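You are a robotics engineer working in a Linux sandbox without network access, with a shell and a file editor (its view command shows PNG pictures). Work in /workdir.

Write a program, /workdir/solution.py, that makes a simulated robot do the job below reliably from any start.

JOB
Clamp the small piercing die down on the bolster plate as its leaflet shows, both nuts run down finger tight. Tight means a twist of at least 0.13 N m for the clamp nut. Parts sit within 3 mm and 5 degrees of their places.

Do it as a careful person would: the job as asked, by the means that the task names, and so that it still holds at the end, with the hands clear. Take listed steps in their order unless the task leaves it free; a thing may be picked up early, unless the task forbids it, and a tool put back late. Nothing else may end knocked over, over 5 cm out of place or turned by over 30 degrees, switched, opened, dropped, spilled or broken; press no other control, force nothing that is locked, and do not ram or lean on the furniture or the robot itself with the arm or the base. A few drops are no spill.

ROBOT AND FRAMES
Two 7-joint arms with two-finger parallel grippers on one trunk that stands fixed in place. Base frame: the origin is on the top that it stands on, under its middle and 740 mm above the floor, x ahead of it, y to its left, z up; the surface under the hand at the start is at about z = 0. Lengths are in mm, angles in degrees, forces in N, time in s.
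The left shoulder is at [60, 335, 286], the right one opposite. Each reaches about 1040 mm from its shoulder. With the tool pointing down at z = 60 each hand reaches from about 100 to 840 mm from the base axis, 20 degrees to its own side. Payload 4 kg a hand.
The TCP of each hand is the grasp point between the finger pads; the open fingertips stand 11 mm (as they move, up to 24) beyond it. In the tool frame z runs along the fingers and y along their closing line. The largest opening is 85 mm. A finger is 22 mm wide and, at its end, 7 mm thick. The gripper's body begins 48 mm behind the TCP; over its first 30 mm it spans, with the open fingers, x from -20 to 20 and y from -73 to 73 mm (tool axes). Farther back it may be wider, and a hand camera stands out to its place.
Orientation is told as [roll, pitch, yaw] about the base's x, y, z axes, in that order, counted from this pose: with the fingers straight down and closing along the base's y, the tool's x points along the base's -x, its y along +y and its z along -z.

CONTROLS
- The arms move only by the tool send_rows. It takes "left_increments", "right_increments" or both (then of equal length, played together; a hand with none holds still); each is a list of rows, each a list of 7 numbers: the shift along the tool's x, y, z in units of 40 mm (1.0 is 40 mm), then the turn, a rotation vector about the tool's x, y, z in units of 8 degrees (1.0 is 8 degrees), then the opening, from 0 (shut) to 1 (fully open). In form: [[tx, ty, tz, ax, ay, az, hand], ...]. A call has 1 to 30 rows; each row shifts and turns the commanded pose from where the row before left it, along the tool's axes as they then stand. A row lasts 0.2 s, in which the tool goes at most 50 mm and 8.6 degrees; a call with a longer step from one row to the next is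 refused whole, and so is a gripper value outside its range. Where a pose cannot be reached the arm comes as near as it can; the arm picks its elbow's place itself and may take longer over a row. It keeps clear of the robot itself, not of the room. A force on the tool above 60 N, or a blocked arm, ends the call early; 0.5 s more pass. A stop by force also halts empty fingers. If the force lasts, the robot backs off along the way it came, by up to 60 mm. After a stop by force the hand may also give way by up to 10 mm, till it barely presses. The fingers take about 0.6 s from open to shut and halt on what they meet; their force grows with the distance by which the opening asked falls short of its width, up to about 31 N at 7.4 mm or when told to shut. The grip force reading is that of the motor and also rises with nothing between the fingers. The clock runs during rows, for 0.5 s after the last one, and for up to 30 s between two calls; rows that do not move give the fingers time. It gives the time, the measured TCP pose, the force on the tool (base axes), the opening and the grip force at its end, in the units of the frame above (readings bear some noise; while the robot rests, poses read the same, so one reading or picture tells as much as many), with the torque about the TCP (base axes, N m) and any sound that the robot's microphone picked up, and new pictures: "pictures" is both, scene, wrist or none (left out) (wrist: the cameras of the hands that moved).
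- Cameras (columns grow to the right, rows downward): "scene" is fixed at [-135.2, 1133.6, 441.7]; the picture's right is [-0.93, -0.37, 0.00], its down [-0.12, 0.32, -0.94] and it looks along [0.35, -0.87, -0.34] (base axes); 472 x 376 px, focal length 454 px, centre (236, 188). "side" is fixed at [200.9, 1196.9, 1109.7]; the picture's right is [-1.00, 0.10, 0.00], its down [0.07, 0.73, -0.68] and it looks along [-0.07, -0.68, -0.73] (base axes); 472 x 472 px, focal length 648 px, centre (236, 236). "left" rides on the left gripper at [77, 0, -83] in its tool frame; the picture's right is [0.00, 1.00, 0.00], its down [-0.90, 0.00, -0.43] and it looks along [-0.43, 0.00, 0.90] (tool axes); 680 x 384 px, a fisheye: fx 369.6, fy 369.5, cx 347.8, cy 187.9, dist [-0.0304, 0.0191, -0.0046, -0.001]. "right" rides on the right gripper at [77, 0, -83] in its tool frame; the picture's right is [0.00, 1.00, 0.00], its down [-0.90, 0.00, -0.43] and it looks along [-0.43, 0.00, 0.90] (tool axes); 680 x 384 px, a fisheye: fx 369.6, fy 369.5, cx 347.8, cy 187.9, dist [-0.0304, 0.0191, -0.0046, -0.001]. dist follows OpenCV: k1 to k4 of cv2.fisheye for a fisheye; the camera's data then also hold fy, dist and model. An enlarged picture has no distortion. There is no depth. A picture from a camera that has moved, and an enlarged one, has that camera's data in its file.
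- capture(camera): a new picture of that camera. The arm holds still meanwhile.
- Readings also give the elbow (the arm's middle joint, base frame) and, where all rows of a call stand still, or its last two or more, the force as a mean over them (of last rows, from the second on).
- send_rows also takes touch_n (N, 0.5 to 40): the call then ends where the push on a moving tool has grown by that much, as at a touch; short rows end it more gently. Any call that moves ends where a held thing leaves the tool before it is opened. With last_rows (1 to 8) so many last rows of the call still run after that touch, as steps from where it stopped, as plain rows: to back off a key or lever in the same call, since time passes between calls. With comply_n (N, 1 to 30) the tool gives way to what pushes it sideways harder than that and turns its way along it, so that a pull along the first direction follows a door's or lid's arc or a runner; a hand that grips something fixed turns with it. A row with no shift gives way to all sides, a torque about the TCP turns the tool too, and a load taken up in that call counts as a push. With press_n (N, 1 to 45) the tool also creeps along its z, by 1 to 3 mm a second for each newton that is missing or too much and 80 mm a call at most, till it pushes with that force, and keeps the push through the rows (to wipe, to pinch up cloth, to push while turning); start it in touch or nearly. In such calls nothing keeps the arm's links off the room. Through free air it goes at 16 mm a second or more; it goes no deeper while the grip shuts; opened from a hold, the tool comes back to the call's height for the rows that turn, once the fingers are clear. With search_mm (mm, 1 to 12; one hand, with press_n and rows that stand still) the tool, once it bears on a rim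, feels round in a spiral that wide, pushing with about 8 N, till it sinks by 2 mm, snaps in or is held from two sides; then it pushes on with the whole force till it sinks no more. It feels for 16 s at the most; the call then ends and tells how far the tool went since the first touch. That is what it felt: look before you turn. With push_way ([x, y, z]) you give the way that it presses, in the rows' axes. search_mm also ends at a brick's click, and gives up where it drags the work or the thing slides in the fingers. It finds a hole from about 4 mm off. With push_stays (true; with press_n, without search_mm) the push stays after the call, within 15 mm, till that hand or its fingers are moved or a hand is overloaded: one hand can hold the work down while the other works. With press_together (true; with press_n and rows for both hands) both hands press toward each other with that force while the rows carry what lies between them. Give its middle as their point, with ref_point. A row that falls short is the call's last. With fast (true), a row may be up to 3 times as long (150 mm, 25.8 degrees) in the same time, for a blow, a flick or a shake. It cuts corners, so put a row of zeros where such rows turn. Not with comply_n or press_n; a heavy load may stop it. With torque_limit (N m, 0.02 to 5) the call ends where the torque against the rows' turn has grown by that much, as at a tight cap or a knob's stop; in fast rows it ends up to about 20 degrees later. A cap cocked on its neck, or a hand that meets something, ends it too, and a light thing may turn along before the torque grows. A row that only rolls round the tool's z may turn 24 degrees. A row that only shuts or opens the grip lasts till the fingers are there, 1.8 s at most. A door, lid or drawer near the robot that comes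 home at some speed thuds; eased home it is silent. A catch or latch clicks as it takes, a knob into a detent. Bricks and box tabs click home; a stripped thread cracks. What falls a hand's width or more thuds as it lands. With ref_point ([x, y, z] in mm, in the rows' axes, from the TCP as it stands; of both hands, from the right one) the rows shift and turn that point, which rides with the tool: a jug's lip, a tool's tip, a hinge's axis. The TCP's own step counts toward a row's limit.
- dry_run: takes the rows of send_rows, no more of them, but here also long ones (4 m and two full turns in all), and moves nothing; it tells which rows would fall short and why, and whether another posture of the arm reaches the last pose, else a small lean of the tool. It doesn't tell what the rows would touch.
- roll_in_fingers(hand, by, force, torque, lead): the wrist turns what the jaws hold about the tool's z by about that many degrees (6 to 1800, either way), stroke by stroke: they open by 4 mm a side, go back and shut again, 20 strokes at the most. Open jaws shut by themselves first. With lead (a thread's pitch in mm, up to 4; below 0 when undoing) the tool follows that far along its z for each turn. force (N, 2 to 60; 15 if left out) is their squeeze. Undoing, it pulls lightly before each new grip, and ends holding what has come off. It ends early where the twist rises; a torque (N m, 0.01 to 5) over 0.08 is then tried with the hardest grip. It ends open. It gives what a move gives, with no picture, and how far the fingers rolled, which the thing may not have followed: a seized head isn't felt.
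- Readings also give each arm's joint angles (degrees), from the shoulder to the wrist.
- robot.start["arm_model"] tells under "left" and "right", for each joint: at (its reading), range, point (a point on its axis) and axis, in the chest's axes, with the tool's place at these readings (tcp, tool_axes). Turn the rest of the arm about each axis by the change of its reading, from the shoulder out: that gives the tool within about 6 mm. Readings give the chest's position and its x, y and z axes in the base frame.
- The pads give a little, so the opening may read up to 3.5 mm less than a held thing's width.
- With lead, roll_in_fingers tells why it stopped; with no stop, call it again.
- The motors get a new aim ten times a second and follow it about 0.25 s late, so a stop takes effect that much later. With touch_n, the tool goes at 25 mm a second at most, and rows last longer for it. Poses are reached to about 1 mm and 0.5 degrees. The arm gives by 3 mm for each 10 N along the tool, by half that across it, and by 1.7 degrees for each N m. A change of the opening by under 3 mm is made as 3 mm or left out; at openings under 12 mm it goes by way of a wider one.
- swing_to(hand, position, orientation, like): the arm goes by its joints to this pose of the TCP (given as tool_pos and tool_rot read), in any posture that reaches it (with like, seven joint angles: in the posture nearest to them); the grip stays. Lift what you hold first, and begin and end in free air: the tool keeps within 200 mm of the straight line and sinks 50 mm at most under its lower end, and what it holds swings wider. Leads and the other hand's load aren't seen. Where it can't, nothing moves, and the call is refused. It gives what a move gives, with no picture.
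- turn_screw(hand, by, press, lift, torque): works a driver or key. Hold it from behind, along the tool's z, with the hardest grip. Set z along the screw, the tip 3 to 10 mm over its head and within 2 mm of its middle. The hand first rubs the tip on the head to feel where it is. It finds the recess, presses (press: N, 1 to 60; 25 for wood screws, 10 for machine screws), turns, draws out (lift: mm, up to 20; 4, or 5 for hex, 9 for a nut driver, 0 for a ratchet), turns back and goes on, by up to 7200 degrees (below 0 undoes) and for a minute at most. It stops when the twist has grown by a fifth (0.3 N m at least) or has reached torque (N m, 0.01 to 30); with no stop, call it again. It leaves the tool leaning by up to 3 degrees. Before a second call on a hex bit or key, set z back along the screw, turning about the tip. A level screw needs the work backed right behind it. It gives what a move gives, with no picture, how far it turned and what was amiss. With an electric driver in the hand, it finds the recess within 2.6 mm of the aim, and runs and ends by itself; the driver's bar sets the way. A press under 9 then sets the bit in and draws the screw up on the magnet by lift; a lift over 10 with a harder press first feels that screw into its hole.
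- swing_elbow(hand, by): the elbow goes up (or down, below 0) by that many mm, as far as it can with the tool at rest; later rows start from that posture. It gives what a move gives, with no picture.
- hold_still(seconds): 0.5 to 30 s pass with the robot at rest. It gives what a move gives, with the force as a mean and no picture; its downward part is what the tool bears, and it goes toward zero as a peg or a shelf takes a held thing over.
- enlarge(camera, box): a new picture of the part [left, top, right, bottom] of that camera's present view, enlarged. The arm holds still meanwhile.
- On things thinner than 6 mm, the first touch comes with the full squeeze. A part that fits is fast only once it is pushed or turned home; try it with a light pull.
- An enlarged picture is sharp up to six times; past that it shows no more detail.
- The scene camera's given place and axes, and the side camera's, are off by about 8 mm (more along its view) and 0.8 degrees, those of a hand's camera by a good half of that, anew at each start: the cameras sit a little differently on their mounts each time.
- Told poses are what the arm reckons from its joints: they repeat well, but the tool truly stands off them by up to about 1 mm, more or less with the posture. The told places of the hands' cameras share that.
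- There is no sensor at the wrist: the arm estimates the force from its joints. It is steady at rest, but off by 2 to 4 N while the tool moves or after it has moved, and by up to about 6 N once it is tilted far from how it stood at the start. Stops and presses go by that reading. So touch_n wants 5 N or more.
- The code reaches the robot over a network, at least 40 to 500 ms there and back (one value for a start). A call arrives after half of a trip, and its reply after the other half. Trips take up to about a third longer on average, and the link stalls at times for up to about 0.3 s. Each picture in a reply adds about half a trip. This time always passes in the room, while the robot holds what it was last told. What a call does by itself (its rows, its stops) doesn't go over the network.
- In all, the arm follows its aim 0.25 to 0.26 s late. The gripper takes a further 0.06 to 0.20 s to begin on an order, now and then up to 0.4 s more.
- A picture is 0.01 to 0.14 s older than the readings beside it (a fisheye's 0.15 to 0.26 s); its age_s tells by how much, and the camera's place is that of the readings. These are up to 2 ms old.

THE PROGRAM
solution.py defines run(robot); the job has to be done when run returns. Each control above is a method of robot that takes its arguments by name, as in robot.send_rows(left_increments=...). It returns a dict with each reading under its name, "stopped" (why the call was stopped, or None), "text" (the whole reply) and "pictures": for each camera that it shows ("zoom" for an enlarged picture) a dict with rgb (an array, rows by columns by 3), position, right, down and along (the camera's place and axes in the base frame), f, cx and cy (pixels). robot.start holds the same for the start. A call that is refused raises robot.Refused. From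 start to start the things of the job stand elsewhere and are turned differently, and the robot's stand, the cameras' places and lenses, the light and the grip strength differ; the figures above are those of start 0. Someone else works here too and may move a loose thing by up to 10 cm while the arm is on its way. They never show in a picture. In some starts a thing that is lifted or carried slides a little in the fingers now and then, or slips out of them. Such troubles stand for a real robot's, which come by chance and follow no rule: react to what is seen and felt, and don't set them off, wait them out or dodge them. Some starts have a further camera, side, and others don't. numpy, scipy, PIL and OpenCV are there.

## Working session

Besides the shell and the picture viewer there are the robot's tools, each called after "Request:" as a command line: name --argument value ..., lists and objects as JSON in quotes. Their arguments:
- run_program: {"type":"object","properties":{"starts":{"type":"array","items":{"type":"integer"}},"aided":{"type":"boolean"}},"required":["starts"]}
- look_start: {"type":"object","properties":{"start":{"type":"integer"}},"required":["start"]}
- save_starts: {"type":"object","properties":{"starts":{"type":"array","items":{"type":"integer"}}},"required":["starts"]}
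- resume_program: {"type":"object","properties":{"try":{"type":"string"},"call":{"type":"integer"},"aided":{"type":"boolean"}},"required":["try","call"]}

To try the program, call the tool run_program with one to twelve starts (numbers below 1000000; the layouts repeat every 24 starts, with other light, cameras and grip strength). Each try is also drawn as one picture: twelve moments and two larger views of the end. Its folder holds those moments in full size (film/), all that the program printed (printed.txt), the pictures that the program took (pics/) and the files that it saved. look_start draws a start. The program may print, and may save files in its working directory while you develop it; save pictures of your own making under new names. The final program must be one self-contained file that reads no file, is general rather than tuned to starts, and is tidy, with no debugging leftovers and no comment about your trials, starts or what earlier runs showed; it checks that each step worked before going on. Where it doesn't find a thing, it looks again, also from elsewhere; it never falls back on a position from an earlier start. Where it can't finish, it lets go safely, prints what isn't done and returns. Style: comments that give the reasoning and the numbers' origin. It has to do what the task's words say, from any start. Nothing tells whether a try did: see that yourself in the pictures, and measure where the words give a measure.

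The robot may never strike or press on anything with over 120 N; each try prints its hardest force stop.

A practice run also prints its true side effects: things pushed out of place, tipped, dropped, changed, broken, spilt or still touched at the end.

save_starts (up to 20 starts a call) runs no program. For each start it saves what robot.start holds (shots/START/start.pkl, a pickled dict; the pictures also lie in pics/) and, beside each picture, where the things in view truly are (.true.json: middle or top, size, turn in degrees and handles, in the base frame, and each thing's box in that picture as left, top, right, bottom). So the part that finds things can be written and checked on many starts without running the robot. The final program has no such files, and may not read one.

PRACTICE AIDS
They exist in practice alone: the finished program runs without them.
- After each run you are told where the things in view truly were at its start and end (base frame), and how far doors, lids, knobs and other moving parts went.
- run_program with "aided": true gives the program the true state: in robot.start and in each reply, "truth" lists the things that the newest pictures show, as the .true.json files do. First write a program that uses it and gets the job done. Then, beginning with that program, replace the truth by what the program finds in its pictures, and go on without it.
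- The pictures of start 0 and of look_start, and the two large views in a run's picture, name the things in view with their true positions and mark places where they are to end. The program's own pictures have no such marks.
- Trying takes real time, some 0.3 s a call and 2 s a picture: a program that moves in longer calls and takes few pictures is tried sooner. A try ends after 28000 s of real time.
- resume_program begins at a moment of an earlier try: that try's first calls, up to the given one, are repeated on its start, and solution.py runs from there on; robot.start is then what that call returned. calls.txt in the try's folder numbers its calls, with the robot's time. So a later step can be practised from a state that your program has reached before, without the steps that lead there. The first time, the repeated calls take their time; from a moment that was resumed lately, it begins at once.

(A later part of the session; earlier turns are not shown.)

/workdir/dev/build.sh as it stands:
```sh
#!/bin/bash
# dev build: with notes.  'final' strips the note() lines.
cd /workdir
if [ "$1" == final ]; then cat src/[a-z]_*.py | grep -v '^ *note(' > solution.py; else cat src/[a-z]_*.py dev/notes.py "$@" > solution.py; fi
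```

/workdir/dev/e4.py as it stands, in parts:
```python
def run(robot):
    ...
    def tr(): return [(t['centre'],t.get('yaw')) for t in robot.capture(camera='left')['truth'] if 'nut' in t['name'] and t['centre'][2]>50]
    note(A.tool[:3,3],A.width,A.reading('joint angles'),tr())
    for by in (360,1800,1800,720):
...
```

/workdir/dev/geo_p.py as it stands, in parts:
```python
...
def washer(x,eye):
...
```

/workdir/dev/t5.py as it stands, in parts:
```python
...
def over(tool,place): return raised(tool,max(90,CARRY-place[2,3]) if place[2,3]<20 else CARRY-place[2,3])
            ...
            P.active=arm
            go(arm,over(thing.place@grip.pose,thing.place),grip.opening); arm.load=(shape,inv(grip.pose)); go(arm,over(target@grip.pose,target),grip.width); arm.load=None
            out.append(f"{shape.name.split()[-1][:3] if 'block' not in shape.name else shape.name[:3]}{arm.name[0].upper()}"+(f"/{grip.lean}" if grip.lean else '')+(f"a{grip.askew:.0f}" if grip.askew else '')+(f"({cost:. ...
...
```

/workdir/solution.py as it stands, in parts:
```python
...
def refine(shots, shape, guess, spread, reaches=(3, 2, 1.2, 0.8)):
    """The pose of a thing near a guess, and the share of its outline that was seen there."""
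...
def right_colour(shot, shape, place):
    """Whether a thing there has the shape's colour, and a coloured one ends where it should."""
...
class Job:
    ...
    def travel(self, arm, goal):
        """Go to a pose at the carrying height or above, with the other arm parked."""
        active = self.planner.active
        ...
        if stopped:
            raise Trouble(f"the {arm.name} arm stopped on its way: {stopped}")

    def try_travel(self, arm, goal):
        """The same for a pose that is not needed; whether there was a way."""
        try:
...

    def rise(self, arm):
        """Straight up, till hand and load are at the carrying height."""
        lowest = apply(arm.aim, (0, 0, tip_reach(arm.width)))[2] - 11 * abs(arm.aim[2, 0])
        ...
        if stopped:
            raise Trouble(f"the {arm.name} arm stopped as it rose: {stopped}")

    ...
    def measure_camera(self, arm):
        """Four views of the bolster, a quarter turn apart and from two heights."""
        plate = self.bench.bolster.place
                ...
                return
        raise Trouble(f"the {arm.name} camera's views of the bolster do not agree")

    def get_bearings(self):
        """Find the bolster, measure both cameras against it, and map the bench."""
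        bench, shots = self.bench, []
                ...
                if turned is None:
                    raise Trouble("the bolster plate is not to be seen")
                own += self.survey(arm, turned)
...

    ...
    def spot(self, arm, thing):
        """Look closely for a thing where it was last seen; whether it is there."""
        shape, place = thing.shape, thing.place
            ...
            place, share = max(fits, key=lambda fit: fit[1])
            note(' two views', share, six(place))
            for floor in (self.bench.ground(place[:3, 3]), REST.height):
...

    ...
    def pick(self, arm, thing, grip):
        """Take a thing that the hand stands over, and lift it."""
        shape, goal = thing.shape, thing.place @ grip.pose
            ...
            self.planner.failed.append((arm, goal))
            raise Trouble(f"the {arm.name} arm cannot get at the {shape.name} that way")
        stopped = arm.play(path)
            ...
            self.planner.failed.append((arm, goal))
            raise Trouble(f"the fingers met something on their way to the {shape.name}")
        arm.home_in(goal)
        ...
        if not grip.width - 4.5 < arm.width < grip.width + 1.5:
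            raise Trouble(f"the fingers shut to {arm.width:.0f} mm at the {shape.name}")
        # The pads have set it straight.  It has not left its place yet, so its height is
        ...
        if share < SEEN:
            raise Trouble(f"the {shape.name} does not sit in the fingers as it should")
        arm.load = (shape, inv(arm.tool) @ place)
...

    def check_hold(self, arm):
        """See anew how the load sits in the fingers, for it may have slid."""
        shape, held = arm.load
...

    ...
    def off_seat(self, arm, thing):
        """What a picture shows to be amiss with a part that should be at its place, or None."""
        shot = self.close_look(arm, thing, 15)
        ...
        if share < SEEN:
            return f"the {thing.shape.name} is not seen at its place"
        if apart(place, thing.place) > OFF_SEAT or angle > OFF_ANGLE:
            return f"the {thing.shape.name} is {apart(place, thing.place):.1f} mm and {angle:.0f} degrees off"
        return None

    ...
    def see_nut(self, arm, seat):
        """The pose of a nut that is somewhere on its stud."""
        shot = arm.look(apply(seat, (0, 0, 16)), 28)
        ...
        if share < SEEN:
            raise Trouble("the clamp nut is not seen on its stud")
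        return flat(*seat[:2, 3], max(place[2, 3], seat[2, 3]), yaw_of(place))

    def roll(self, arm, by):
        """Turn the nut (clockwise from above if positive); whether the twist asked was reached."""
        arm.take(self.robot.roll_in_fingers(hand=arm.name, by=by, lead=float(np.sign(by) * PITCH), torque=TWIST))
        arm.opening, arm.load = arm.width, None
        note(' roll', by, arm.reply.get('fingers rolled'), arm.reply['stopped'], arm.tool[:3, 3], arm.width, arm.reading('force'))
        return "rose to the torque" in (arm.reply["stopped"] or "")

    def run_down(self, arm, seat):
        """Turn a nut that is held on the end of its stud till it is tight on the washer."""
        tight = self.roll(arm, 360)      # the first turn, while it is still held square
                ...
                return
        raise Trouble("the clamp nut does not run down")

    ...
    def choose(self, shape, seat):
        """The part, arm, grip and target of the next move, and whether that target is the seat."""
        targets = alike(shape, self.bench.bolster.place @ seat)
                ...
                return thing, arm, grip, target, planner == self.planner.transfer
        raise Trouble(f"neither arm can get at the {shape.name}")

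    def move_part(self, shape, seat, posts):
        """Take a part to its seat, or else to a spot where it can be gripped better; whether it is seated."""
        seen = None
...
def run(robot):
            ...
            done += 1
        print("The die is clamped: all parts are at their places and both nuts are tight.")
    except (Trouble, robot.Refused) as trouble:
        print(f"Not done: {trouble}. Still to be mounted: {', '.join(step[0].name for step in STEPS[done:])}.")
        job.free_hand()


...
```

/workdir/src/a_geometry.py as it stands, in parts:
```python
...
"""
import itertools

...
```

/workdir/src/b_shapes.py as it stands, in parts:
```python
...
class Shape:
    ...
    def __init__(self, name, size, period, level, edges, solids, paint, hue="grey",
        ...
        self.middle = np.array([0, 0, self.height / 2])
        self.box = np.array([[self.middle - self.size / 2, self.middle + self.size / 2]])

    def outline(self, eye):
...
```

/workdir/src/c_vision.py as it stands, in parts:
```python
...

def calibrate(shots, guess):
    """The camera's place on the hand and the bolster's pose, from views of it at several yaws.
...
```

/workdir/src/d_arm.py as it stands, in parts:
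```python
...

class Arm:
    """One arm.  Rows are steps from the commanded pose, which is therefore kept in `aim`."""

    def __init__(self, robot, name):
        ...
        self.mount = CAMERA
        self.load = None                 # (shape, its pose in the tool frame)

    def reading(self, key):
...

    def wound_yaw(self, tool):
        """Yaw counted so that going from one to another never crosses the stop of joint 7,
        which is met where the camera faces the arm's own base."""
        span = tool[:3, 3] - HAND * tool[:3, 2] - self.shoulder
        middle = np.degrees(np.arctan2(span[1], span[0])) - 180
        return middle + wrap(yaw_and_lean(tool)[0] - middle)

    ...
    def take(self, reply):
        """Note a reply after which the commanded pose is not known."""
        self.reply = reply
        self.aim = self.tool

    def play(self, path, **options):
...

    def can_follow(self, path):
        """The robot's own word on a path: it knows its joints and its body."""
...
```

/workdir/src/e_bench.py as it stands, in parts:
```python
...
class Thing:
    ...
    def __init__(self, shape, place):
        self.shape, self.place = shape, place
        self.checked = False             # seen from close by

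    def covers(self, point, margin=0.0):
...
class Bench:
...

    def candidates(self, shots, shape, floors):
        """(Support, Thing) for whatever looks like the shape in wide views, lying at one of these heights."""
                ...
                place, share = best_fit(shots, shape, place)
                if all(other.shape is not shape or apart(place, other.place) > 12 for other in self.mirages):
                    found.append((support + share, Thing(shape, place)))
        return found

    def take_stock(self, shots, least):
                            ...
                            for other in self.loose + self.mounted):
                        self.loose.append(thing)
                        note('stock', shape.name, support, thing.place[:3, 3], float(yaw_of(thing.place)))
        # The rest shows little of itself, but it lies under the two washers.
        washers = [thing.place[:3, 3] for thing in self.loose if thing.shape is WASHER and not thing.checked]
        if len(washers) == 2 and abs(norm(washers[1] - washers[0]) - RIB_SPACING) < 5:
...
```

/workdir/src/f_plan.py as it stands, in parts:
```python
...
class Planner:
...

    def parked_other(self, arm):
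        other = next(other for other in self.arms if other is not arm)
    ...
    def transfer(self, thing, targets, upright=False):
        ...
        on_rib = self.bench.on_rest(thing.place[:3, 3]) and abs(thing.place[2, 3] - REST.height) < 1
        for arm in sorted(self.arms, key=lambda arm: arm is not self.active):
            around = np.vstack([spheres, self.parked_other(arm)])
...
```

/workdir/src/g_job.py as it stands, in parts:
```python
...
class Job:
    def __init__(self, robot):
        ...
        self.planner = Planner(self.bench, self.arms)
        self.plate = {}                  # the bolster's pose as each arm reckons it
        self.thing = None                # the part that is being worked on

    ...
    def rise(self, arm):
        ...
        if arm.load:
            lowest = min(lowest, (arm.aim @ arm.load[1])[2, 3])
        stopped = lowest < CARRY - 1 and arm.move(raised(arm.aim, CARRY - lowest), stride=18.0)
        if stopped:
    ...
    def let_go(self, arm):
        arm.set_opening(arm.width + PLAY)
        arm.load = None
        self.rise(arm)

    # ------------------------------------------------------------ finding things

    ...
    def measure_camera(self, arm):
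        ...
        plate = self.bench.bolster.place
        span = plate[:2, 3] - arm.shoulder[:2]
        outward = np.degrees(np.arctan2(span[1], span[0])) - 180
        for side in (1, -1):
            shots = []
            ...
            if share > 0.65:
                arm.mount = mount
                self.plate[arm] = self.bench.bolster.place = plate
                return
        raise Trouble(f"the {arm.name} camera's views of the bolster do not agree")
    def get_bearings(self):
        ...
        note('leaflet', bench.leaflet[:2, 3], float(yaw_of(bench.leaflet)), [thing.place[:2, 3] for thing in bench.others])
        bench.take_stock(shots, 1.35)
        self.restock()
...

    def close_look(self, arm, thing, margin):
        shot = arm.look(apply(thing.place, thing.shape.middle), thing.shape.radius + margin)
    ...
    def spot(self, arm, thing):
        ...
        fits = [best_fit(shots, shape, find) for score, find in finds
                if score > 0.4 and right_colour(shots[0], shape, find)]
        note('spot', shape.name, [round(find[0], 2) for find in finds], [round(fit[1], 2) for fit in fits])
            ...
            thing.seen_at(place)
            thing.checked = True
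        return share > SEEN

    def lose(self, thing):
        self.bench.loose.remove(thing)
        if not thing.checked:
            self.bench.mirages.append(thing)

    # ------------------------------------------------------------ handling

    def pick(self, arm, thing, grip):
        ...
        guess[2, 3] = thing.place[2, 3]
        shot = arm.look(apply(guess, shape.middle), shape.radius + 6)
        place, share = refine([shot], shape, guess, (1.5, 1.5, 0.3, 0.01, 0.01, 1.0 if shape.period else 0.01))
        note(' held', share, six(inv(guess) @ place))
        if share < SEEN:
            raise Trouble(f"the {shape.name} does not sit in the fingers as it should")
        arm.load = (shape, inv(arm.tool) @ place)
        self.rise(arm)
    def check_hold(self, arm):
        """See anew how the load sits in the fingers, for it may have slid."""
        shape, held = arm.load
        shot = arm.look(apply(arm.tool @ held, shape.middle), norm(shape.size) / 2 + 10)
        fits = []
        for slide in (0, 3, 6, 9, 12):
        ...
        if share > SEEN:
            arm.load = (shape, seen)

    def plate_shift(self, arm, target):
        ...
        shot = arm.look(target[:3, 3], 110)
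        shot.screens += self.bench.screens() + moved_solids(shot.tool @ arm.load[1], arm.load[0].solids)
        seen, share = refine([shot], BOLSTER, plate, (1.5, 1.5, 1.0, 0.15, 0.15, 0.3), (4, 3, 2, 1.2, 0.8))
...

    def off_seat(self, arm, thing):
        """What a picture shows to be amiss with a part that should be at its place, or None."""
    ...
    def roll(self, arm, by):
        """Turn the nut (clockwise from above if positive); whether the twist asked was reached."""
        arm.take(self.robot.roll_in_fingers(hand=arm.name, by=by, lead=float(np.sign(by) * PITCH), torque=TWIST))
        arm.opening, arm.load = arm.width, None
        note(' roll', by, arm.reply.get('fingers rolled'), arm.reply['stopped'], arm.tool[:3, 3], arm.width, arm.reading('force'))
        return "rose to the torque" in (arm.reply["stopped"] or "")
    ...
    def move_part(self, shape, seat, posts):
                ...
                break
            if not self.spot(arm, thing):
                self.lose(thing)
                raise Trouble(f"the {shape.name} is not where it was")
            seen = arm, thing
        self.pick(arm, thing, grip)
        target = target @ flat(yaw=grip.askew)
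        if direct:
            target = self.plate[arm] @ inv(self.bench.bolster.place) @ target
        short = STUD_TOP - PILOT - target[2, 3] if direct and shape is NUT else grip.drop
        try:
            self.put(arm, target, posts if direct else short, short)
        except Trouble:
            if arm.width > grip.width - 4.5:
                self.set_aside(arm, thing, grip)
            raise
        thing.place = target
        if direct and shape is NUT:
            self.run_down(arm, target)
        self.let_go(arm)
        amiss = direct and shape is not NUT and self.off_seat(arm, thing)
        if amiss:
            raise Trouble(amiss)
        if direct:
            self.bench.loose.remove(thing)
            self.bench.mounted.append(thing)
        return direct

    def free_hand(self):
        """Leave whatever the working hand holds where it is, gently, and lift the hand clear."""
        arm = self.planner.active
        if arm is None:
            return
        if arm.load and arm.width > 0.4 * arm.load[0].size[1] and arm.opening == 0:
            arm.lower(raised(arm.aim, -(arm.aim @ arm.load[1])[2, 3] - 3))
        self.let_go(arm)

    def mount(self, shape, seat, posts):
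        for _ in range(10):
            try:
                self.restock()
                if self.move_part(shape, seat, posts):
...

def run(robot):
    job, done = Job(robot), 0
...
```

```bash
cd /workdir
python3 - <<'E'
p='src/d_arm.py'; s=open(p).read()
s=s.replace('''class Arm:
    """One arm.''','''class Load:
    """A thing in the fingers: its pose in the tool frame, and the opening that it keeps them at."""

    def __init__(self, thing, grip, held, width):
        self.thing, self.shape, self.grip, self.held, self.width = thing, thing.shape, grip, held, width


class Arm:
    """One arm.''')
s=s.replace('''        self.load = None                 # (shape, its pose in the tool frame)
''','''        self.load = None
''')
s=s.replace('''        """Note a reply after which the commanded pose is not known."""
        self.reply = reply
        self.aim = self.tool
''','''        """Note a reply, and whether the load is still there."""
        self.reply = reply
        self.aim = self.tool
        if self.load and (abs(self.width - self.load.width) > 3 or "left the tool" in (reply["stopped"] or "")):
            # Fingers that went on shutting might take hold of something else.
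            load, self.load, self.opening = self.load, None, self.width
            raise Trouble(f"the {load.shape.name} has slipped out of the fingers")
''')
s=s.replace('''    def can_follow(''','''    def feel_for_hole(self):
        """Feel round in a spiral till the load sinks over its posts, and push it down with 10 N."""
        down = [*map(float, -self.aim[2, :3])]
        self.take(self.robot.send_rows(**self.rows([self.aim] * 3), press_n=10, search_mm=4, push_way=down))

    def can_follow(''')
open(p,'w').write(s)

p='src/f_plan.py'; s=open(p).read()
s=s.replace('''            shape, held = arm.load
            corners = apply(held, list(itertools.product(*shape.box[0].T)))
''','''            corners = apply(arm.load.held, arm.load.shape.corners)
''')
open(p,'w').write(s)

p='src/b_shapes.py'; s=open(p).read()
s=s.replace('''        self.box = np.array([[self.middle - self.size / 2, self.middle + self.size / 2]])
''','''        self.corners = self.middle + self.size * list(itertools.product((-0.5, 0.5), repeat=3))
''')
open(p,'w').write(s)

p='src/e_bench.py'; s=open(p).read()
s=s.replace('''                if all(other.shape is not shape or apart(place, other.place) > 12 for other in self.mirages):
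                    found.append((support + share, Thing(shape, place)))
''','''                vain = sum(other.shape is shape and apart(place, other.place) < 12 for other in self.mirages)
                found.append((support + share - 0.4 * vain, Thing(shape, place)))
''')
s=s.replace('''                        self.loose.append(thing)
''','''                        thing.doubtful = support < 1.6
                        self.loose.append(thing)
''')
s=s.replace('''        self.checked = False             # seen from close by
''','''        self.doubtful = False            # so far it has only shown faintly, from afar
''')
s=s.replace('''if thing.shape is WASHER and not thing.checked]''','''if thing.shape is WASHER and thing.place[2, 3] > 6]''')
open(p,'w').write(s)

p='src/g_job.py'; s=open(p).read()
s=s.replace('''        self.plate = {}                  # the bolster's pose as each arm reckons it
''','')
s=s.replace('''                arm.mount = mount
                self.plate[arm] = self.bench.bolster.place = plate
''','''                arm.mount, self.bench.bolster.place = mount, plate
''')
s=s.replace("(arm.aim @ arm.load[1])[2, 3])\n        stopped = lowest","apply(arm.aim @ arm.load.held, arm.load.shape.corners)[:, 2].min())\n        stopped = lowest")
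s=s.replace('''        arm.set_opening(arm.width + PLAY)
        arm.load = None
        self.rise(arm)
''','''        arm.load = None
        arm.set_opening(arm.width + PLAY)
        self.rise(arm)
''')
a=s.index("        bench.take_stock(shots, 1.35)"); b=s.index("    def close_look")
s=s[:a]+'''        self.take_stock(shots, 1.35)
        self.restock()

    def take_stock(self, shots, least):
        """Note the missing parts that wide views show, and have a close look at the doubtful ones."""
        self.bench.take_stock(shots, least)
        for thing in list(self.bench.loose):
            if thing.doubtful:
                self.look_up(thing)

    def restock(self):
        """Look round, from ever new sides and with ever less doubt, till no part is missing."""
        shots = []
        for turned, least in ((0, 1.35), (50, 1.2), (-50, 0.9)):
            for arm in self.planner.arms_in_turn():
                if self.bench.missing():
                    shots = shots[-3:] + self.survey(arm, turned)
                    self.take_stock(shots, least)
        if self.bench.missing():
            raise Trouble(f"a {self.bench.missing()[0].name} is nowhere to be seen")

    def look_up(self, thing):
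        """Go to where a thing should be and look; if it is not there, it counts as missing."""
        x, y, _ = apply(thing.place, thing.shape.middle)
        for height in (CARRY + 35, OVER_ALL):
            for arm in self.planner.arms_in_turn():
                for yaw in (0, 45, -45, 90, -90, 135, -135):
                    if self.try_travel(arm, tool_pose((x, y, height), arm.easy_yaw((x, y)) + yaw)):
                        return self.spot(arm, thing) or self.bench.lose(thing)
        self.bench.lose(thing)

'''+s[b:]
s=s.replace('''                if score > 0.4 and right_colour(shots[0], shape, find)]''','''                if score > 0.85 or score > 0.4 and right_colour(shots[0], shape, find)]''')
s=s.replace('''            thing.checked = True
''','''            thing.doubtful = False
''')
a=s.index("    def lose"); b=s.index("    # ------------------------------------------------------------ handling")
s=s[:a]+s[b:]
s=s.replace('''        shot = arm.look(apply(guess, shape.middle), shape.radius + 6)
        place, share = refine([shot], shape, guess, (1.5, 1.5, 0.3, 0.01, 0.01, 1.0 if shape.period else 0.01))
''','''        shot = arm.look(apply(guess, shape.middle), norm(shape.size) / 2 + 6)
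        place, share = refine([shot], shape, guess, (1.5, 1.5, 1.0, 0.01, 0.01, 1.0 if shape.period else 0.01))
        note('shot', 'held', shot, shape, guess)
''')
s=s.replace("arm.load = (shape, inv(arm.tool) @ place)","arm.load = Load(thing, grip, inv(shot.tool) @ place, arm.width)")
s=s.replace("        shape, held = arm.load\n        shot","        shape, held = arm.load.shape, arm.load.held\n        shot")
s=s.replace("            arm.load = (shape, seen)","            arm.load.held = seen")
s=s.replace("moved_solids(shot.tool @ arm.load[1], arm.load[0].solids)","moved_solids(shot.tool @ arm.load.held, arm.load.shape.solids)")
a=s.index("    def put("); b=s.index("    def off_seat")
s=s[:a]+'''    def put(self, arm, place, posts=0.0, short=0.0):
        """Set the load down at a place, or `short` above it, over posts that rise so high from there.

        Returns the place as the arm reckons it in its present posture.
        """
        load, target = arm.load, place

        def tool_for(height):
            return raised(target, height) @ inv(load.held)

        def gap():
            return (apply(arm.tool @ load.held, load.shape.middle) - apply(target, load.shape.middle))[2] - short

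        hover = max(posts, short) + HOVER
        self.travel(arm, tool_for(CARRY - apply(place, load.shape.corners)[:, 2].min()))
        for _ in range(3):
            arm.move(tool_for(hover), stride=15.0)
            self.check_hold(arm)
            if self.bench.bolster.covers(place[:3, 3]):
                target = self.plate_shift(arm, place) @ place
            arm.home_in(tool_for(hover))
            stopped = arm.lower(tool_for(short if load.grip.drop else short - 3))
            note(' put', bool(stopped), gap(), six(inv(target) @ arm.tool @ load.held), arm.reading('force'))
            if gap() > 2:
                self.check_hold(arm)
            if gap() > 2 and posts:
                if gap() + short > posts - 5:
                    arm.feel_for_hole()
                else:
                    # On the posts, but binding: firmer, and giving way to them.
                    arm.lower(tool_for(short - 3), 2.5 * TOUCH, comply_n=4.0)
                note(' pushed', arm.reply['stopped'], gap(), arm.reading('force'))
            if gap() < 2:
                arm.move(arm.tool)       # take the push off
                return target
        raise Trouble(f"the {load.shape.name} stops {gap():.0f} mm above its place")

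    def set_aside(self, arm):
        """Set the load down at a free spot."""
        self.rise(arm)
        thing, grip = arm.load.thing, arm.load.grip
        spheres = np.vstack([self.bench.spheres(without=thing), self.planner.parked_other(arm)])
        for spot in self.planner.free_spots(thing):
            for place in (spot @ flat(yaw=yaw) for yaw in range(0, 360, 45)):
                if self.planner.effort(arm, raised(place, grip.drop), grip, spheres) < 3:
                    thing.place = self.put(arm, place @ flat(yaw=grip.askew), short=grip.drop)
                    return
        raise Trouble(f"there is no free spot for the {thing.shape.name}")

'''+s[b:]
s=s.replace('''        arm.take(self.robot.roll_in_fingers(hand=arm.name, by=by, lead=float(np.sign(by) * PITCH), torque=TWIST))
        arm.opening, arm.load = arm.width, None
''','''        arm.load = None
        arm.take(self.robot.roll_in_fingers(hand=arm.name, by=by, lead=float(np.sign(by) * PITCH), torque=TWIST))
        arm.opening = arm.width
''')
a=s.index("            if not self.spot(arm, thing):\n                self.lose"); b=s.index("def run(robot)")
s=s[:a]+'''            if not self.spot(arm, thing):
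                self.bench.lose(thing)
                raise Trouble(f"the {shape.name} is not where it was")
            seen = arm, thing
        self.pick(arm, thing, grip)
        target = target @ flat(yaw=grip.askew)
        if not direct:
            thing.place = self.put(arm, target, short=grip.drop)
            self.let_go(arm)
            return False
        short = STUD_TOP - PILOT - seat[2, 3] if shape is NUT else grip.drop
        thing.place = self.put(arm, target, max(0.0, posts - seat[2, 3]), short)
        if shape is NUT:
            self.run_down(arm, thing.place)
        self.let_go(arm)
        amiss = shape is not NUT and self.off_seat(arm, thing)
        if amiss:
            raise Trouble(amiss)
        thing.place = target
        self.bench.loose.remove(thing)
        self.bench.mounted.append(thing)
        return True

    def free_hand(self):
        """Set down whatever the working hand holds, and lift the hand clear."""
        arm = self.planner.active
        for step in (self.set_aside, lambda arm: arm.lower(raised(arm.aim, -arm.aim[2, 3]))):
            with contextlib.suppress(Trouble):
                if arm and arm.load:
                    step(arm)
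        with contextlib.suppress(Trouble):
            if arm:
                self.let_go(arm)

    def mount(self, shape, seat, posts):
        for _ in range(10):
            try:
                if self.thing in self.bench.loose:
                    self.look_up(self.thing)
                self.restock()
                if self.move_part(shape, seat, posts):
                    return
                self.thing = None
            except Trouble as trouble:
                print(f"Trying again: {trouble}.")
                note(self.planner.active.tool[:3, 3], self.planner.active.reply['stopped'], truth(self, shape))
                self.free_hand()
        raise Trouble(f"the {shape.name} could not be mounted")


'''+s[b:]
s=s.replace('''        span = plate[:2, 3] - arm.shoulder[:2]
        outward = np.degrees(np.arctan2(span[1], span[0])) - 180
''','''        outward = arm.easy_yaw(plate[:2, 3])
''')
open(p,'w').write(s)

p='src/d_arm.py'; s=open(p).read()
s=s.replace('''        """Yaw counted so that going from one to another never crosses the stop of joint 7,
        which is met where the camera faces the arm's own base."""
        span = tool[:3, 3] - HAND * tool[:3, 2] - self.shoulder
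        middle = np.degrees(np.arctan2(span[1], span[0])) - 180
''','''        """Yaw counted so that going from one to another never crosses the stop of joint 7."""
        middle = self.easy_yaw(tool[:2, 3] - HAND * tool[:2, 2])
''')
s=s.replace('''    def wound_yaw(''','''    def easy_yaw(self, point):
        """The yaw in the middle of joint 7's range for a wrist over that point: the camera is on the far side."""
        return np.degrees(np.arctan2(point[1] - self.shoulder[1], point[0] - self.shoulder[0])) - 180

    def wound_yaw(''')
open(p,'w').write(s)

p='src/f_plan.py'; s=open(p).read()
s=s.replace("        for arm in sorted(self.arms, key=lambda arm: arm is not self.active):","        for arm in self.arms_in_turn():")
s=s.replace('''    def parked_other(''','''    def arms_in_turn(self):
        return sorted(self.arms, key=lambda arm: arm is not self.active)

    def parked_other(''')
open(p,'w').write(s)
p='src/e_bench.py'; s=open(p).read()
s=s.replace('''    def candidates(''','''    def lose(self, thing):
        """A thing is not where it was thought to be."""
        self.loose.remove(thing)
        if thing.doubtful:
            self.mirages.append(thing)

    def candidates(''')
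open(p,'w').write(s)
p='src/a_geometry.py'; s=open(p).read()
s=s.replace("import itertools","import contextlib\nimport itertools")
open(p,'w').write(s)
E
sed -i 's/arm.load=(shape,inv(grip.pose))/arm.load=Load(thing,grip,inv(grip.pose),0)/' dev/t5.py; grep -n "load\[\|checked\|self.plate\|\.box" src/*.py; dev/build.sh; python3 -m pyflakes solution.py 2>&1 | head; python3 dev/t5.py 3
```

```text
src/g_job.py:14:HOVER = 14.0                           # a part is checked this far above what it will meet
src/g_job.py:27:        self.plate = {}                  # the bolster's pose as each arm reckons it
src/g_job.py:56:            lowest = min(lowest, (arm.aim @ arm.load[1])[2, 3])
src/g_job.py:87:                self.plate[arm] = self.bench.bolster.place = plate
src/g_job.py:164:            thing.checked = True
src/g_job.py:169:        if not thing.checked:
src/g_job.py:234:        shot.screens += self.bench.screens() + moved_solids(shot.tool @ arm.load[1], arm.load[0].solids)
src/g_job.py:339:            target = self.plate[arm] @ inv(self.bench.bolster.place) @ target
src/g_job.py:364:        if arm.load and arm.width > 0.4 * arm.load[0].size[1] and arm.opening == 0:
src/g_job.py:365:            arm.lower(raised(arm.aim, -(arm.aim @ arm.load[1])[2, 3] - 3))
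python3.13: No module named pyflakes
3 risL risL/-10 dieR heeL heeR strR strR wasR(1.7)D wasRD nutL nutL 3sTraceback (most recent call last):
  File "<stdin>", line 127, in <module>
ValueError: substring not found
```

```bash
cd /workdir && python3 - <<'E'
p='src/d_arm.py'; s=open(p).read()
s=s.replace('''        """Yaw counted so that going from one to another never crosses the stop of joint 7,
        which is met where the camera faces the arm's own base."""
        span = tool[:3, 3] - HAND * tool[:3, 2] - self.shoulder
        middle = np.degrees(np.arctan2(span[1], span[0])) - 180
''','''        """Yaw counted so that going from one to another never crosses the stop of joint 7."""
        middle = self.easy_yaw(tool[:2, 3] - HAND * tool[:2, 2])
''')
s=s.replace('''    def wound_yaw(''','''    def easy_yaw(self, point):
        """The yaw in the middle of joint 7's range, for a wrist over that point."""
        return np.degrees(np.arctan2(point[1] - self.shoulder[1], point[0] - self.shoulder[0])) - 180

    def wound_yaw(''')
open(p,'w').write(s)
p='src/f_plan.py'; s=open(p).read()
s=s.replace("        for arm in sorted(self.arms, key=lambda arm: arm is not self.active):","        for arm in self.arms_in_turn():")
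s=s.replace('''    def parked_other(''','''    def arms_in_turn(self):
        return sorted(self.arms, key=lambda arm: arm is not self.active)

    def parked_other(''')
open(p,'w').write(s)
p='src/e_bench.py'; s=open(p).read()
s=s.replace('''    def candidates(''','''    def lose(self, thing):
        """A thing is not where it was thought to be."""
        self.loose.remove(thing)
        if thing.doubtful:
            self.mirages.append(thing)

    def candidates(''')
open(p,'w').write(s)
p='src/a_geometry.py'; s=open(p).read()
s=s.replace("import itertools","import contextlib\nimport itertools")
open(p,'w').write(s)
E
cat > src/g_job.py <<'E'
# ---------------------------------------------------------------- the job

# Hand places (x, y, yaw) from which every spot of the bench is seen from two sides.
SURVEY = {"left": [(420, 520, -130), (190, 560, -120), (280, 240, -190)],
          "right": [(230, -30, -150), (420, -70, -170), (340, 170, -110)]}
# The leaflet's steps: each part with its seat on the bolster and the top of the posts that it goes
# over.  A strap has its bend over the middle of the heel block and its open end on the die's shoe.
STEPS = ([(RISER, flat(side * DOWEL_X, 0, PLATE_TOP, 90), DOWEL_TOP) for side in (1, -1)]
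         + [(DIE, flat(0, 0, RISER_TOP), DOWEL_TOP)]
         + [(HEEL, flat(side * RING_X, 0, PLATE_TOP), PLATE_TOP) for side in (1, -1)]
         + [(STRAP, flat(yaw=yaw) @ flat(RING_X - 38, 0, SHOE_TOP), STUD_TOP) for yaw in (0, 180)]
         + [(WASHER, flat(side * STUD_X, 0, STRAP_TOP), STUD_TOP) for side in (1, -1)]
         + [(NUT, flat(side * STUD_X, 0, WASHER_TOP), STUD_TOP) for side in (1, -1)])
HOVER = 14.0                           # a part is checked this far above what it will meet
PILOT = 10.0                           # a nut drops this far over the stud's plain end
TWIST = 0.28                           # N m: twice what is asked, since the wrist only estimates it
SEEN, PLAINLY_SEEN = 0.5, 0.7          # share of its outline that a part shows when it is there
OFF_SEAT, OFF_ANGLE = 2.2, 3.5         # of the 3 mm and 5 degrees allowed, leaving room for error


class Job:
    def __init__(self, robot):
        self.robot = robot
        self.arms = [Arm(robot, "left"), Arm(robot, "right")]
        self.bench = Bench()
        self.planner = Planner(self.bench, self.arms)
        self.thing = None                # the part that is being worked on

    # ------------------------------------------------------------ getting about

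    def travel(self, arm, goal):
        """Go to a pose at the carrying height or above, with the other arm parked."""
        active = self.planner.active
        if active not in (None, arm):
            self.travel(active, PARK[active.name])
        self.planner.active = arm
        stopped = arm.play(self.planner.route(arm, goal))
        note('  at', arm.name, arm.reading('elbow').round(), arm.reading('joint angles').round())
        if stopped:
            raise Trouble(f"the {arm.name} arm stopped on its way: {stopped}")

    def try_travel(self, arm, goal):
        """The same for a pose that is not needed; whether there was a way."""
        try:
            self.planner.route(arm, goal)
        except Trouble:
            return False
        self.travel(arm, goal)
        return True

    def rise(self, arm):
        """Straight up, till hand and load are at the carrying height."""
        lowest = apply(arm.aim, (0, 0, tip_reach(arm.width)))[2] - 11 * abs(arm.aim[2, 0])
        if arm.load:
            lowest = min(lowest, apply(arm.aim @ arm.load.held, arm.load.shape.corners)[:, 2].min())
        stopped = lowest < CARRY - 1 and arm.move(raised(arm.aim, CARRY - lowest), stride=18.0)
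        if stopped:
            raise Trouble(f"the {arm.name} arm stopped as it rose: {stopped}")

    def let_go(self, arm):
        arm.load = None
        arm.set_opening(arm.width + PLAY)
        self.rise(arm)

    # ------------------------------------------------------------ finding things

    def survey(self, arm, turned=0):
        arm.opening = FULL_OPENING
        return [arm.look() for x, y, yaw in SURVEY[arm.name]
                if self.try_travel(arm, tool_pose((x, y, OVER_ALL), yaw + turned))]

    def measure_camera(self, arm):
        """Four views of the bolster, a quarter turn apart and from two heights."""
        plate = self.bench.bolster.place
        outward = arm.easy_yaw(plate[:2, 3])
        for side in (1, -1):
            shots = []
            for along, height, yaw in ((-40, 240, -135), (40, 150, -45), (-40, 150, 45), (40, 240, 135)):
                self.travel(arm, tool_pose(apply(plate, (side * along, 0, height)), outward + side * yaw))
                shots.append(arm.look(apply(plate, (side * along / 2, 0, 40)), 130))
            mount, plate, share = calibrate(shots, plate)
            note('calibrate', arm.name, six(inv(CAMERA) @ mount), six(plate), share)
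            if share > 0.65:
                arm.mount, self.bench.bolster.place = mount, plate
                return
        raise Trouble(f"the {arm.name} camera's views of the bolster do not agree")

    def get_bearings(self):
        """Find the bolster, measure both cameras against it, and map the bench."""
        bench, shots = self.bench, []
        for arm in self.arms:
            arm.move(raised(arm.aim, OVER_ALL - arm.aim[2, 3]))
        self.arms[1].move(PARK["right"])
        for arm in self.arms:
            own = self.survey(arm)
            for turned in (50, -50, None):
                found = [] if bench.bolster else sightings(own, BOLSTER)
                if found and found[0][0] > 0.6:
                    bench.bolster = Thing(BOLSTER, found[0][1])
                if bench.bolster:
                    break
                if turned is None:
                    raise Trouble("the bolster plate is not to be seen")
                own += self.survey(arm, turned)
            shots += own
            bench.leaflet = find_leaflet(shots)[1]
            self.measure_camera(arm)
            for shot in own:
                shot.mount = arm.mount
        bench.leaflet = find_leaflet(shots)[1]
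        bench.others = [Thing(BLANK, place) for _, place in sightings(shots, BLANK)
                        if not bench.bolster.covers(place[:3, 3], 60) and not bench.taken(place)][:1]
        note('leaflet', bench.leaflet[:2, 3], float(yaw_of(bench.leaflet)), [thing.place[:2, 3] for thing in bench.others])
        self.take_stock(shots, 1.35)
        self.restock()

    def take_stock(self, shots, least):
        """Note the missing parts that wide views show, and have a close look at the doubtful ones."""
        self.bench.take_stock(shots, least)
        for thing in list(self.bench.loose):
            if thing.doubtful:
                self.look_up(thing)

    def restock(self):
        """Look round, from ever new sides and with ever less doubt, till no part is missing."""
        shots = []
        for turned, least in ((0, 1.35), (50, 1.2), (-50, 0.9)):
            for arm in self.planner.arms_in_turn():
                if self.bench.missing():
                    shots = shots[-3:] + self.survey(arm, turned)
                    self.take_stock(shots, least)
        if self.bench.missing():
            raise Trouble(f"a {self.bench.missing()[0].name} is nowhere to be seen")

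    def look_up(self, thing):
        """Go to where a thing should be and look; if it is not there, it counts as missing."""
        x, y, _ = apply(thing.place, thing.shape.middle)
        views = ((arm, tool_pose((x, y, height), arm.easy_yaw((x, y)) + yaw)) for height in (CARRY + 35, OVER_ALL)
                 for arm in self.planner.arms_in_turn() for yaw in (0, 45, -45, 90, -90, 135, -135))
        arm = next((arm for arm, view in views if self.try_travel(arm, view)), None)
        if not (arm and self.spot(arm, thing)):
            self.bench.lose(thing)

    def close_look(self, arm, thing, margin):
        shot = arm.look(apply(thing.place, thing.shape.middle), thing.shape.radius + margin)
        shot.screens += self.bench.screens(without=thing)
        return shot

    def spot(self, arm, thing):
        """Look closely for a thing where it was last seen; whether it is there."""
        shape, place = thing.shape, thing.place
        shots = [self.close_look(arm, thing, 30)]
        note('shot', 'spot', shots[0], shape, place)
        finds = search(shots[0], shape, place[:2, 3] - 24, place[:2, 3] + 24, WIDE_SEARCH[shape][0] / 2, place[2, 3], 2)
        fits = [best_fit(shots, shape, find) for score, find in finds
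                if score > 0.85 or score > 0.4 and right_colour(shots[0], shape, find)]
        note('spot', shape.name, [round(find[0], 2) for find in finds], [round(fit[1], 2) for fit in fits])
        if not fits:
            return False
        place, share = max(fits, key=lambda fit: fit[1])
        if share < PLAINLY_SEEN:
            # It may lie higher, lower or aslant.  A second view from another side settles that.
            pivot = flat(*place[:2, 3])
            for yaw in (70, -70, 35, -35):
                if self.try_travel(arm, pivot @ flat(z=20, yaw=yaw) @ inv(pivot) @ arm.aim):
                    shots.append(self.close_look(arm, thing, 30))
                    break
            ray = place[:3, 3] - shots[0].camera[:3, 3]
            fits = [best_fit(shots, shape, pose(ray * z / ray[2]) @ place, ANYHOW, (6, 4, 3, 2, 1.2, 0.8))
                    for z in (0, 6, -6, 12, -12)]
            place, share = max(fits, key=lambda fit: fit[1])
            note(' two views', share, six(place))
            for floor in (self.bench.ground(place[:3, 3]), REST.height):
                if tilt_of(place) < 3 and abs(place[2, 3] - floor) < 2.5:
                    place = refine(shots, shape, flat(*place[:2, 3], floor, yaw_of(place)), ON_TABLE)[0]
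        if share > SEEN:
            thing.seen_at(place)
            thing.doubtful = False
        return share > SEEN

    # ------------------------------------------------------------ handling

    def pick(self, arm, thing, grip):
        """Take a thing that the hand stands over, and lift it."""
        shape, goal = thing.shape, thing.place @ grip.pose
        near = goal @ flat(z=-max(APPROACH, shape.height - shape.tip + 10))
        path = arm.steps(arm.aim, near, 20.0) + [near]
        if not arm.can_follow(path + [goal]):
            self.planner.failed.append((arm, goal))
            raise Trouble(f"the {arm.name} arm cannot get at the {shape.name} that way")
        stopped = arm.play(path)
        if not stopped:
            arm.home_in(near)
            stopped = arm.lower(goal)
        note(' down', stopped, six(inv(goal) @ arm.tool), arm.reading('force'))
        if stopped and arm.tool[2, 3] > goal[2, 3] + 1.5:
            self.planner.failed.append((arm, goal))
            raise Trouble(f"the fingers met something on their way to the {shape.name}")
        arm.home_in(goal)
        arm.set_opening(0)
        note(' grip', arm.width, grip.width, six(inv(goal) @ arm.tool), arm.reading('force'))
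        if not grip.width - 4.5 < arm.width < grip.width + 1.5:
            raise Trouble(f"the fingers shut to {arm.width:.0f} mm at the {shape.name}")
        # The pads have set it straight.  It has not left its place yet, so its height is
        # known, and one picture shows how it sits in the hand.
        guess = arm.tool @ inv(grip.pose) @ flat(yaw=grip.askew)
        guess[2, 3] = thing.place[2, 3]
        shot = arm.look(apply(guess, shape.middle), norm(shape.size) / 2 + 6)
        place, share = refine([shot], shape, guess, (1.5, 1.5, 1.0, 0.01, 0.01, 1.0 if shape.period else 0.01))
        note('shot', 'held', shot, shape, guess)
        note(' held', share, six(inv(guess) @ place))
        if share < SEEN:
            raise Trouble(f"the {shape.name} does not sit in the fingers as it should")
        arm.load = Load(thing, grip, inv(shot.tool) @ place, arm.width)
        self.rise(arm)

    def check_hold(self, arm):
        """See anew how the load sits in the fingers, for it may have slid."""
        shape, held = arm.load.shape, arm.load.held
        shot = arm.look(apply(arm.tool @ held, shape.middle), norm(shape.size) / 2 + 10)
        fits = []
        for slide in (0, 3, 6, 9, 12):
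            # Between flat pads it can shift along the tool's x and z and turn about its y.
            slid = inv(shot.tool) @ raised(shot.tool @ held, -slide)
            pivot = pose(apply(slid, shape.middle))
            x, share = align([shot], shape,
                             lambda x, shot: (shot.tool @ pivot @ nudge(x) @ inv(pivot) @ slid, shot.camera),
                             (1.5, 0.6, 2, 0.3, 2, 0.3), (2.5, 1.8, 1.2, 0.8))
            fits.append((share - 0.05 * (slide > 0), pivot @ nudge(x) @ inv(pivot) @ slid))
        share, seen = max(fits, key=lambda fit: fit[0])
        note(' in hand', [round(fit[0], 2) for fit in fits], six(inv(held) @ seen), arm.width)
        note('shot', 'hold', shot, shape, shot.tool @ held)
        if share > SEEN:
            arm.load.held = seen

    def plate_shift(self, arm, point):
        """How the bolster round a point seems to be displaced in the arm's present posture.

        The arm misjudges its own place by a millimetre or two, differently in each posture.
        Load and bolster seen from one and the same place share that error, so it drops out.
        """
        plate = self.bench.bolster.place
        shot = arm.look(point, 110)
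        shot.screens += self.bench.screens() + moved_solids(shot.tool @ arm.load.held, arm.load.shape.solids)
        seen, share = refine([shot], BOLSTER, plate, (1.5, 1.5, 1.0, 0.15, 0.15, 0.3), (4, 3, 2, 1.2, 0.8))
        note(' plate', share, apply(seen @ inv(plate), point) - point, turn_vector(seen @ inv(plate)))
        note('shot', 'plate', shot, BOLSTER, plate)
        return seen @ inv(plate) if share > SEEN else np.eye(4)

    def put(self, arm, place, posts=0.0, short=0.0):
        """Set the load down at a place, or `short` above it, over posts that rise so high from there.

        Returns the place as the arm reckons it in its present posture.
        """
        load, target = arm.load, place

        def tool_for(height):
            return raised(target, height) @ inv(load.held)

        def gap():
            return (apply(arm.tool @ load.held, load.shape.middle) - apply(target, load.shape.middle))[2] - short

        hover = max(posts, short) + HOVER
        self.travel(arm, tool_for(CARRY - apply(place, load.shape.corners)[:, 2].min()))
        for _ in range(3):
            arm.move(tool_for(hover), stride=15.0)
            self.check_hold(arm)
            if self.bench.bolster.covers(place[:3, 3]):
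                target = self.plate_shift(arm, place[:3, 3]) @ place
            arm.home_in(tool_for(hover))
            stopped = arm.lower(tool_for(short if load.grip.drop else short - 3))
            note(' put', bool(stopped), gap(), six(inv(target) @ arm.tool @ load.held), arm.reading('force'))
            if gap() > 2:
                self.check_hold(arm)
            if gap() > 2 and posts:
                if gap() + short > posts - 5:
                    arm.feel_for_hole()
                else:
                    # On the posts, but binding: firmer, and giving way to them.
                    arm.lower(tool_for(short - 3), 2.5 * TOUCH, comply_n=4.0)
                note(' pushed', arm.reply['stopped'], gap(), arm.reading('force'))
            if gap() < 2:
                arm.move(arm.tool)       # take the push off
                return target
        raise Trouble(f"the {load.shape.name} stops {gap():.0f} mm above its place")

    def set_aside(self, arm):
        """Set the load down at a free spot."""
        self.rise(arm)
        thing, grip = arm.load.thing, arm.load.grip
        spheres = np.vstack([self.bench.spheres(without=thing), self.planner.parked_other(arm)])
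        for spot in self.planner.free_spots(thing):
            for place in (spot @ flat(yaw=yaw) for yaw in range(0, 360, 45)):
                if self.planner.effort(arm, raised(place, grip.drop), grip, spheres) < 3:
                    thing.place = self.put(arm, place @ flat(yaw=grip.askew), short=grip.drop)
                    return
        raise Trouble(f"there is no free spot for the {thing.shape.name}")

    def off_seat(self, arm, thing):
        """What a picture shows to be amiss with a part that should be at its place, or None."""
        shot = self.close_look(arm, thing, 15)
        place, share = refine([shot], thing.shape, thing.place, ON_TABLE)
        angle = abs(yaw_of(inv(thing.place) @ place)) if thing.shape.period else 0
        note(' check', thing.shape.name, share, six(inv(thing.place) @ place))
        note('shot', 'check', shot, thing.shape, thing.place)
        if share < SEEN:
            return f"the {thing.shape.name} is not seen at its place"
        if apart(place, thing.place) > OFF_SEAT or angle > OFF_ANGLE:
            return f"the {thing.shape.name} is {apart(place, thing.place):.1f} mm and {angle:.0f} degrees off"
        return None

    # ------------------------------------------------------------ nuts

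    def see_nut(self, arm, seat):
        """The pose of a nut that is somewhere on its stud."""
        shot = arm.look(apply(seat, (0, 0, 16)), 28)
        shot.screens += self.bench.screens()
        fits = [refine([shot], NUT, seat @ flat(0, 0, z, yaw), (0.4, 0.4, 2, 0.01, 0.01, 8), (2.5, 1.8, 1.2, 0.8))
                for z in range(0, 16, 3) for yaw in (0, 20, 40)]
        place, share = max(fits, key=lambda fit: fit[1])
        note(' nut', share, six(inv(seat) @ place))
        note('shot', 'nut', shot, NUT, seat)
        if share < SEEN:
            raise Trouble("the clamp nut is not seen on its stud")
        return flat(*seat[:2, 3], max(place[2, 3], seat[2, 3]), yaw_of(place))

    def roll(self, arm, by):
        """Turn the nut (clockwise from above if positive); whether the twist asked was reached."""
        arm.load = None
        arm.take(self.robot.roll_in_fingers(hand=arm.name, by=by, lead=float(np.sign(by) * PITCH), torque=TWIST))
        arm.opening = arm.width
        note(' roll', by, arm.reply.get('fingers rolled'), arm.reply['stopped'], arm.tool[:3, 3], arm.width, arm.reading('force'))
        return "rose to the torque" in (arm.reply["stopped"] or "")

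    def run_down(self, arm, seat):
        """Turn a nut that is held on the end of its stud till it is tight on the washer."""
        tight = self.roll(arm, 360)      # the first turn, while it is still held square
        for _ in range(10):
            nut = self.see_nut(arm, seat)
            gap = nut[2, 3] - seat[2, 3]
            if tight and gap > 2.5:
                # Stiff before it is down: it is crossed on the thread, so back off and start anew.
                self.roll(arm, -360)
                arm.set_opening(NUT.size[1] + PLAY)
                tight = False
                continue
            # The fingers go on the stud's axis, square to the flats and clear of the washer.
            grips = [nut @ Grip(NUT, direction, NUT.size[1], tip=4.5).pose for direction in range(30, 390, 60)]
            goal = min(grips, key=lambda goal: norm(turn_vector(inv(arm.aim) @ goal)))
            arm.lower(goal)
            arm.home_in(goal)
            # A nut that was tight and does not budge at a second try is done.
            was_tight, tight = tight, self.roll(arm, int(min(1800, 360 * gap / PITCH + 360)))
            if was_tight and tight:
                return
        raise Trouble("the clamp nut does not run down")

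    # ------------------------------------------------------------ one step of the leaflet

    def choose(self, shape, seat):
        """The part, arm, grip and target of the next move, and whether that target is the seat."""
        targets = alike(shape, self.bench.bolster.place @ seat)
        things = [thing for thing in self.bench.loose if thing.shape is shape]
        # One that lies on the bolster is in the way, so it goes first.
        things = [thing for thing in things if self.bench.bolster.covers(thing.place[:3, 3])] or things
        for planner in (self.planner.transfer, self.planner.by_way_of_bench):
            plans = [(*planner(thing, targets, shape is NUT), thing) for thing in things]
            cost, arm, grip, target, thing = min(plans, key=lambda plan: plan[0])
            if arm:
                note('PLAN', shape.name, arm.name, planner.__name__, cost, grip.width, grip.lean, grip.askew, grip.drop, thing.place[:3, 3])
                return thing, arm, grip, target, planner == self.planner.transfer
        raise Trouble(f"neither arm can get at the {shape.name}")

    def move_part(self, shape, seat, posts):
        """Take a part to its seat, or else to a spot where it can be gripped better; whether it is seated."""
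        seen = None
        for _ in range(5):
            thing, arm, grip, target, direct = self.choose(shape, seat)
            self.thing, arm.opening = thing, grip.opening
            self.travel(arm, raised(thing.place, CARRY - thing.place[2, 3]) @ grip.pose)
            if seen == (arm, thing):
                break
            if not self.spot(arm, thing):
                self.bench.lose(thing)
                raise Trouble(f"the {shape.name} is not where it was")
            seen = arm, thing
        self.pick(arm, thing, grip)
        target = target @ flat(yaw=grip.askew)
        if not direct:
            thing.place = self.put(arm, target, short=grip.drop)
            self.let_go(arm)
            return False
        short = STUD_TOP - PILOT - seat[2, 3] if shape is NUT else grip.drop
        thing.place = self.put(arm, target, max(0.0, posts - seat[2, 3]), short)
        if shape is NUT:
            self.run_down(arm, thing.place)
        self.let_go(arm)
        amiss = shape is not NUT and self.off_seat(arm, thing)
        if amiss:
            raise Trouble(amiss)
        thing.place = target
        self.bench.loose.remove(thing)
        self.bench.mounted.append(thing)
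        return True

    def free_hand(self):
        """Set down whatever the working hand holds, and lift the hand clear."""
        arm = self.planner.active
        if arm is None:
            return
        with contextlib.suppress(Trouble):
            if arm.load:
                self.set_aside(arm)
                arm.load = None
        with contextlib.suppress(Trouble):
            if arm.load:
                arm.lower(raised(arm.aim, -arm.aim[2, 3]))
        with contextlib.suppress(Trouble):
            self.let_go(arm)

    def mount(self, shape, seat, posts):
        for _ in range(10):
            try:
                if self.thing in self.bench.loose:
                    self.look_up(self.thing)
                self.restock()
                if self.move_part(shape, seat, posts):
                    return
                self.thing = None
            except Trouble as trouble:
                print(f"Trying again: {trouble}.")
                note(self.planner.active.tool[:3, 3], self.planner.active.reply['stopped'], truth(self, shape))
                self.free_hand()
        raise Trouble(f"the {shape.name} could not be mounted")


def run(robot):
    job, done = Job(robot), 0
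    try:
        job.get_bearings()
        for step in STEPS:
            job.mount(*step)
            done += 1
        print("The die is clamped: all parts are at their places and both nuts are tight.")
    except (Trouble, robot.Refused) as trouble:
        print(f"Not done: {trouble}. Still to be mounted: {', '.join(step[0].name for step in STEPS[done:])}.")
        job.free_hand()
E
grep -n "load\[\|checked\|self.plate\b\|\.box" src/*.py; dev/build.sh; python3 -c "import solution"; python3 dev/t5.py 3
cat > dev/sum.py <<'E'
import sys,glob,re
# short summary of runs: dev/sum.py 025
for d in sorted(glob.glob(f'/workdir/runs/{sys.argv[1]}_start*'),key=lambda d:int(d.split('start')[-1])):
    L=open(d+'/printed.txt').read().split('\n')
    print('==',d.split('/')[-1], len([l for l in L if l.startswith(' held')]),'lifts')
    for i,l in enumerate(L):
        if l.startswith(('Trying','Not done','The die','Traceback',' pushed',' two views')) or 'Error' in l: print('  ',i,l[:150])
        if l.startswith('Trying') and i+1<len(L): print('      ',L[i+1][:330])
        m=re.match(r'( held| plate| check \D+| nut) ?([\d.]+) ',l)
        if m and float(m[2])<0.62: print('   low',i,l[:120])
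        if l.startswith(' in hand'):
            v=re.findall(r'\[(.*?)\]',l); sh=max(map(float,v[0].split(','))); x=list(map(float,v[1].split()))
            if sh<0.62 or max(map(abs,x[:3]))>1.5 or max(map(abs,x[3:]))>2: print('  ',i,l[:120])
E
```

```text
src/g_job.py:14:HOVER = 14.0                           # a part is checked this far above what it will meet
3 risL risL/-10 dieR heeL heeR strR strR wasR(1.7)D wasRD nutL nutL 3s
```

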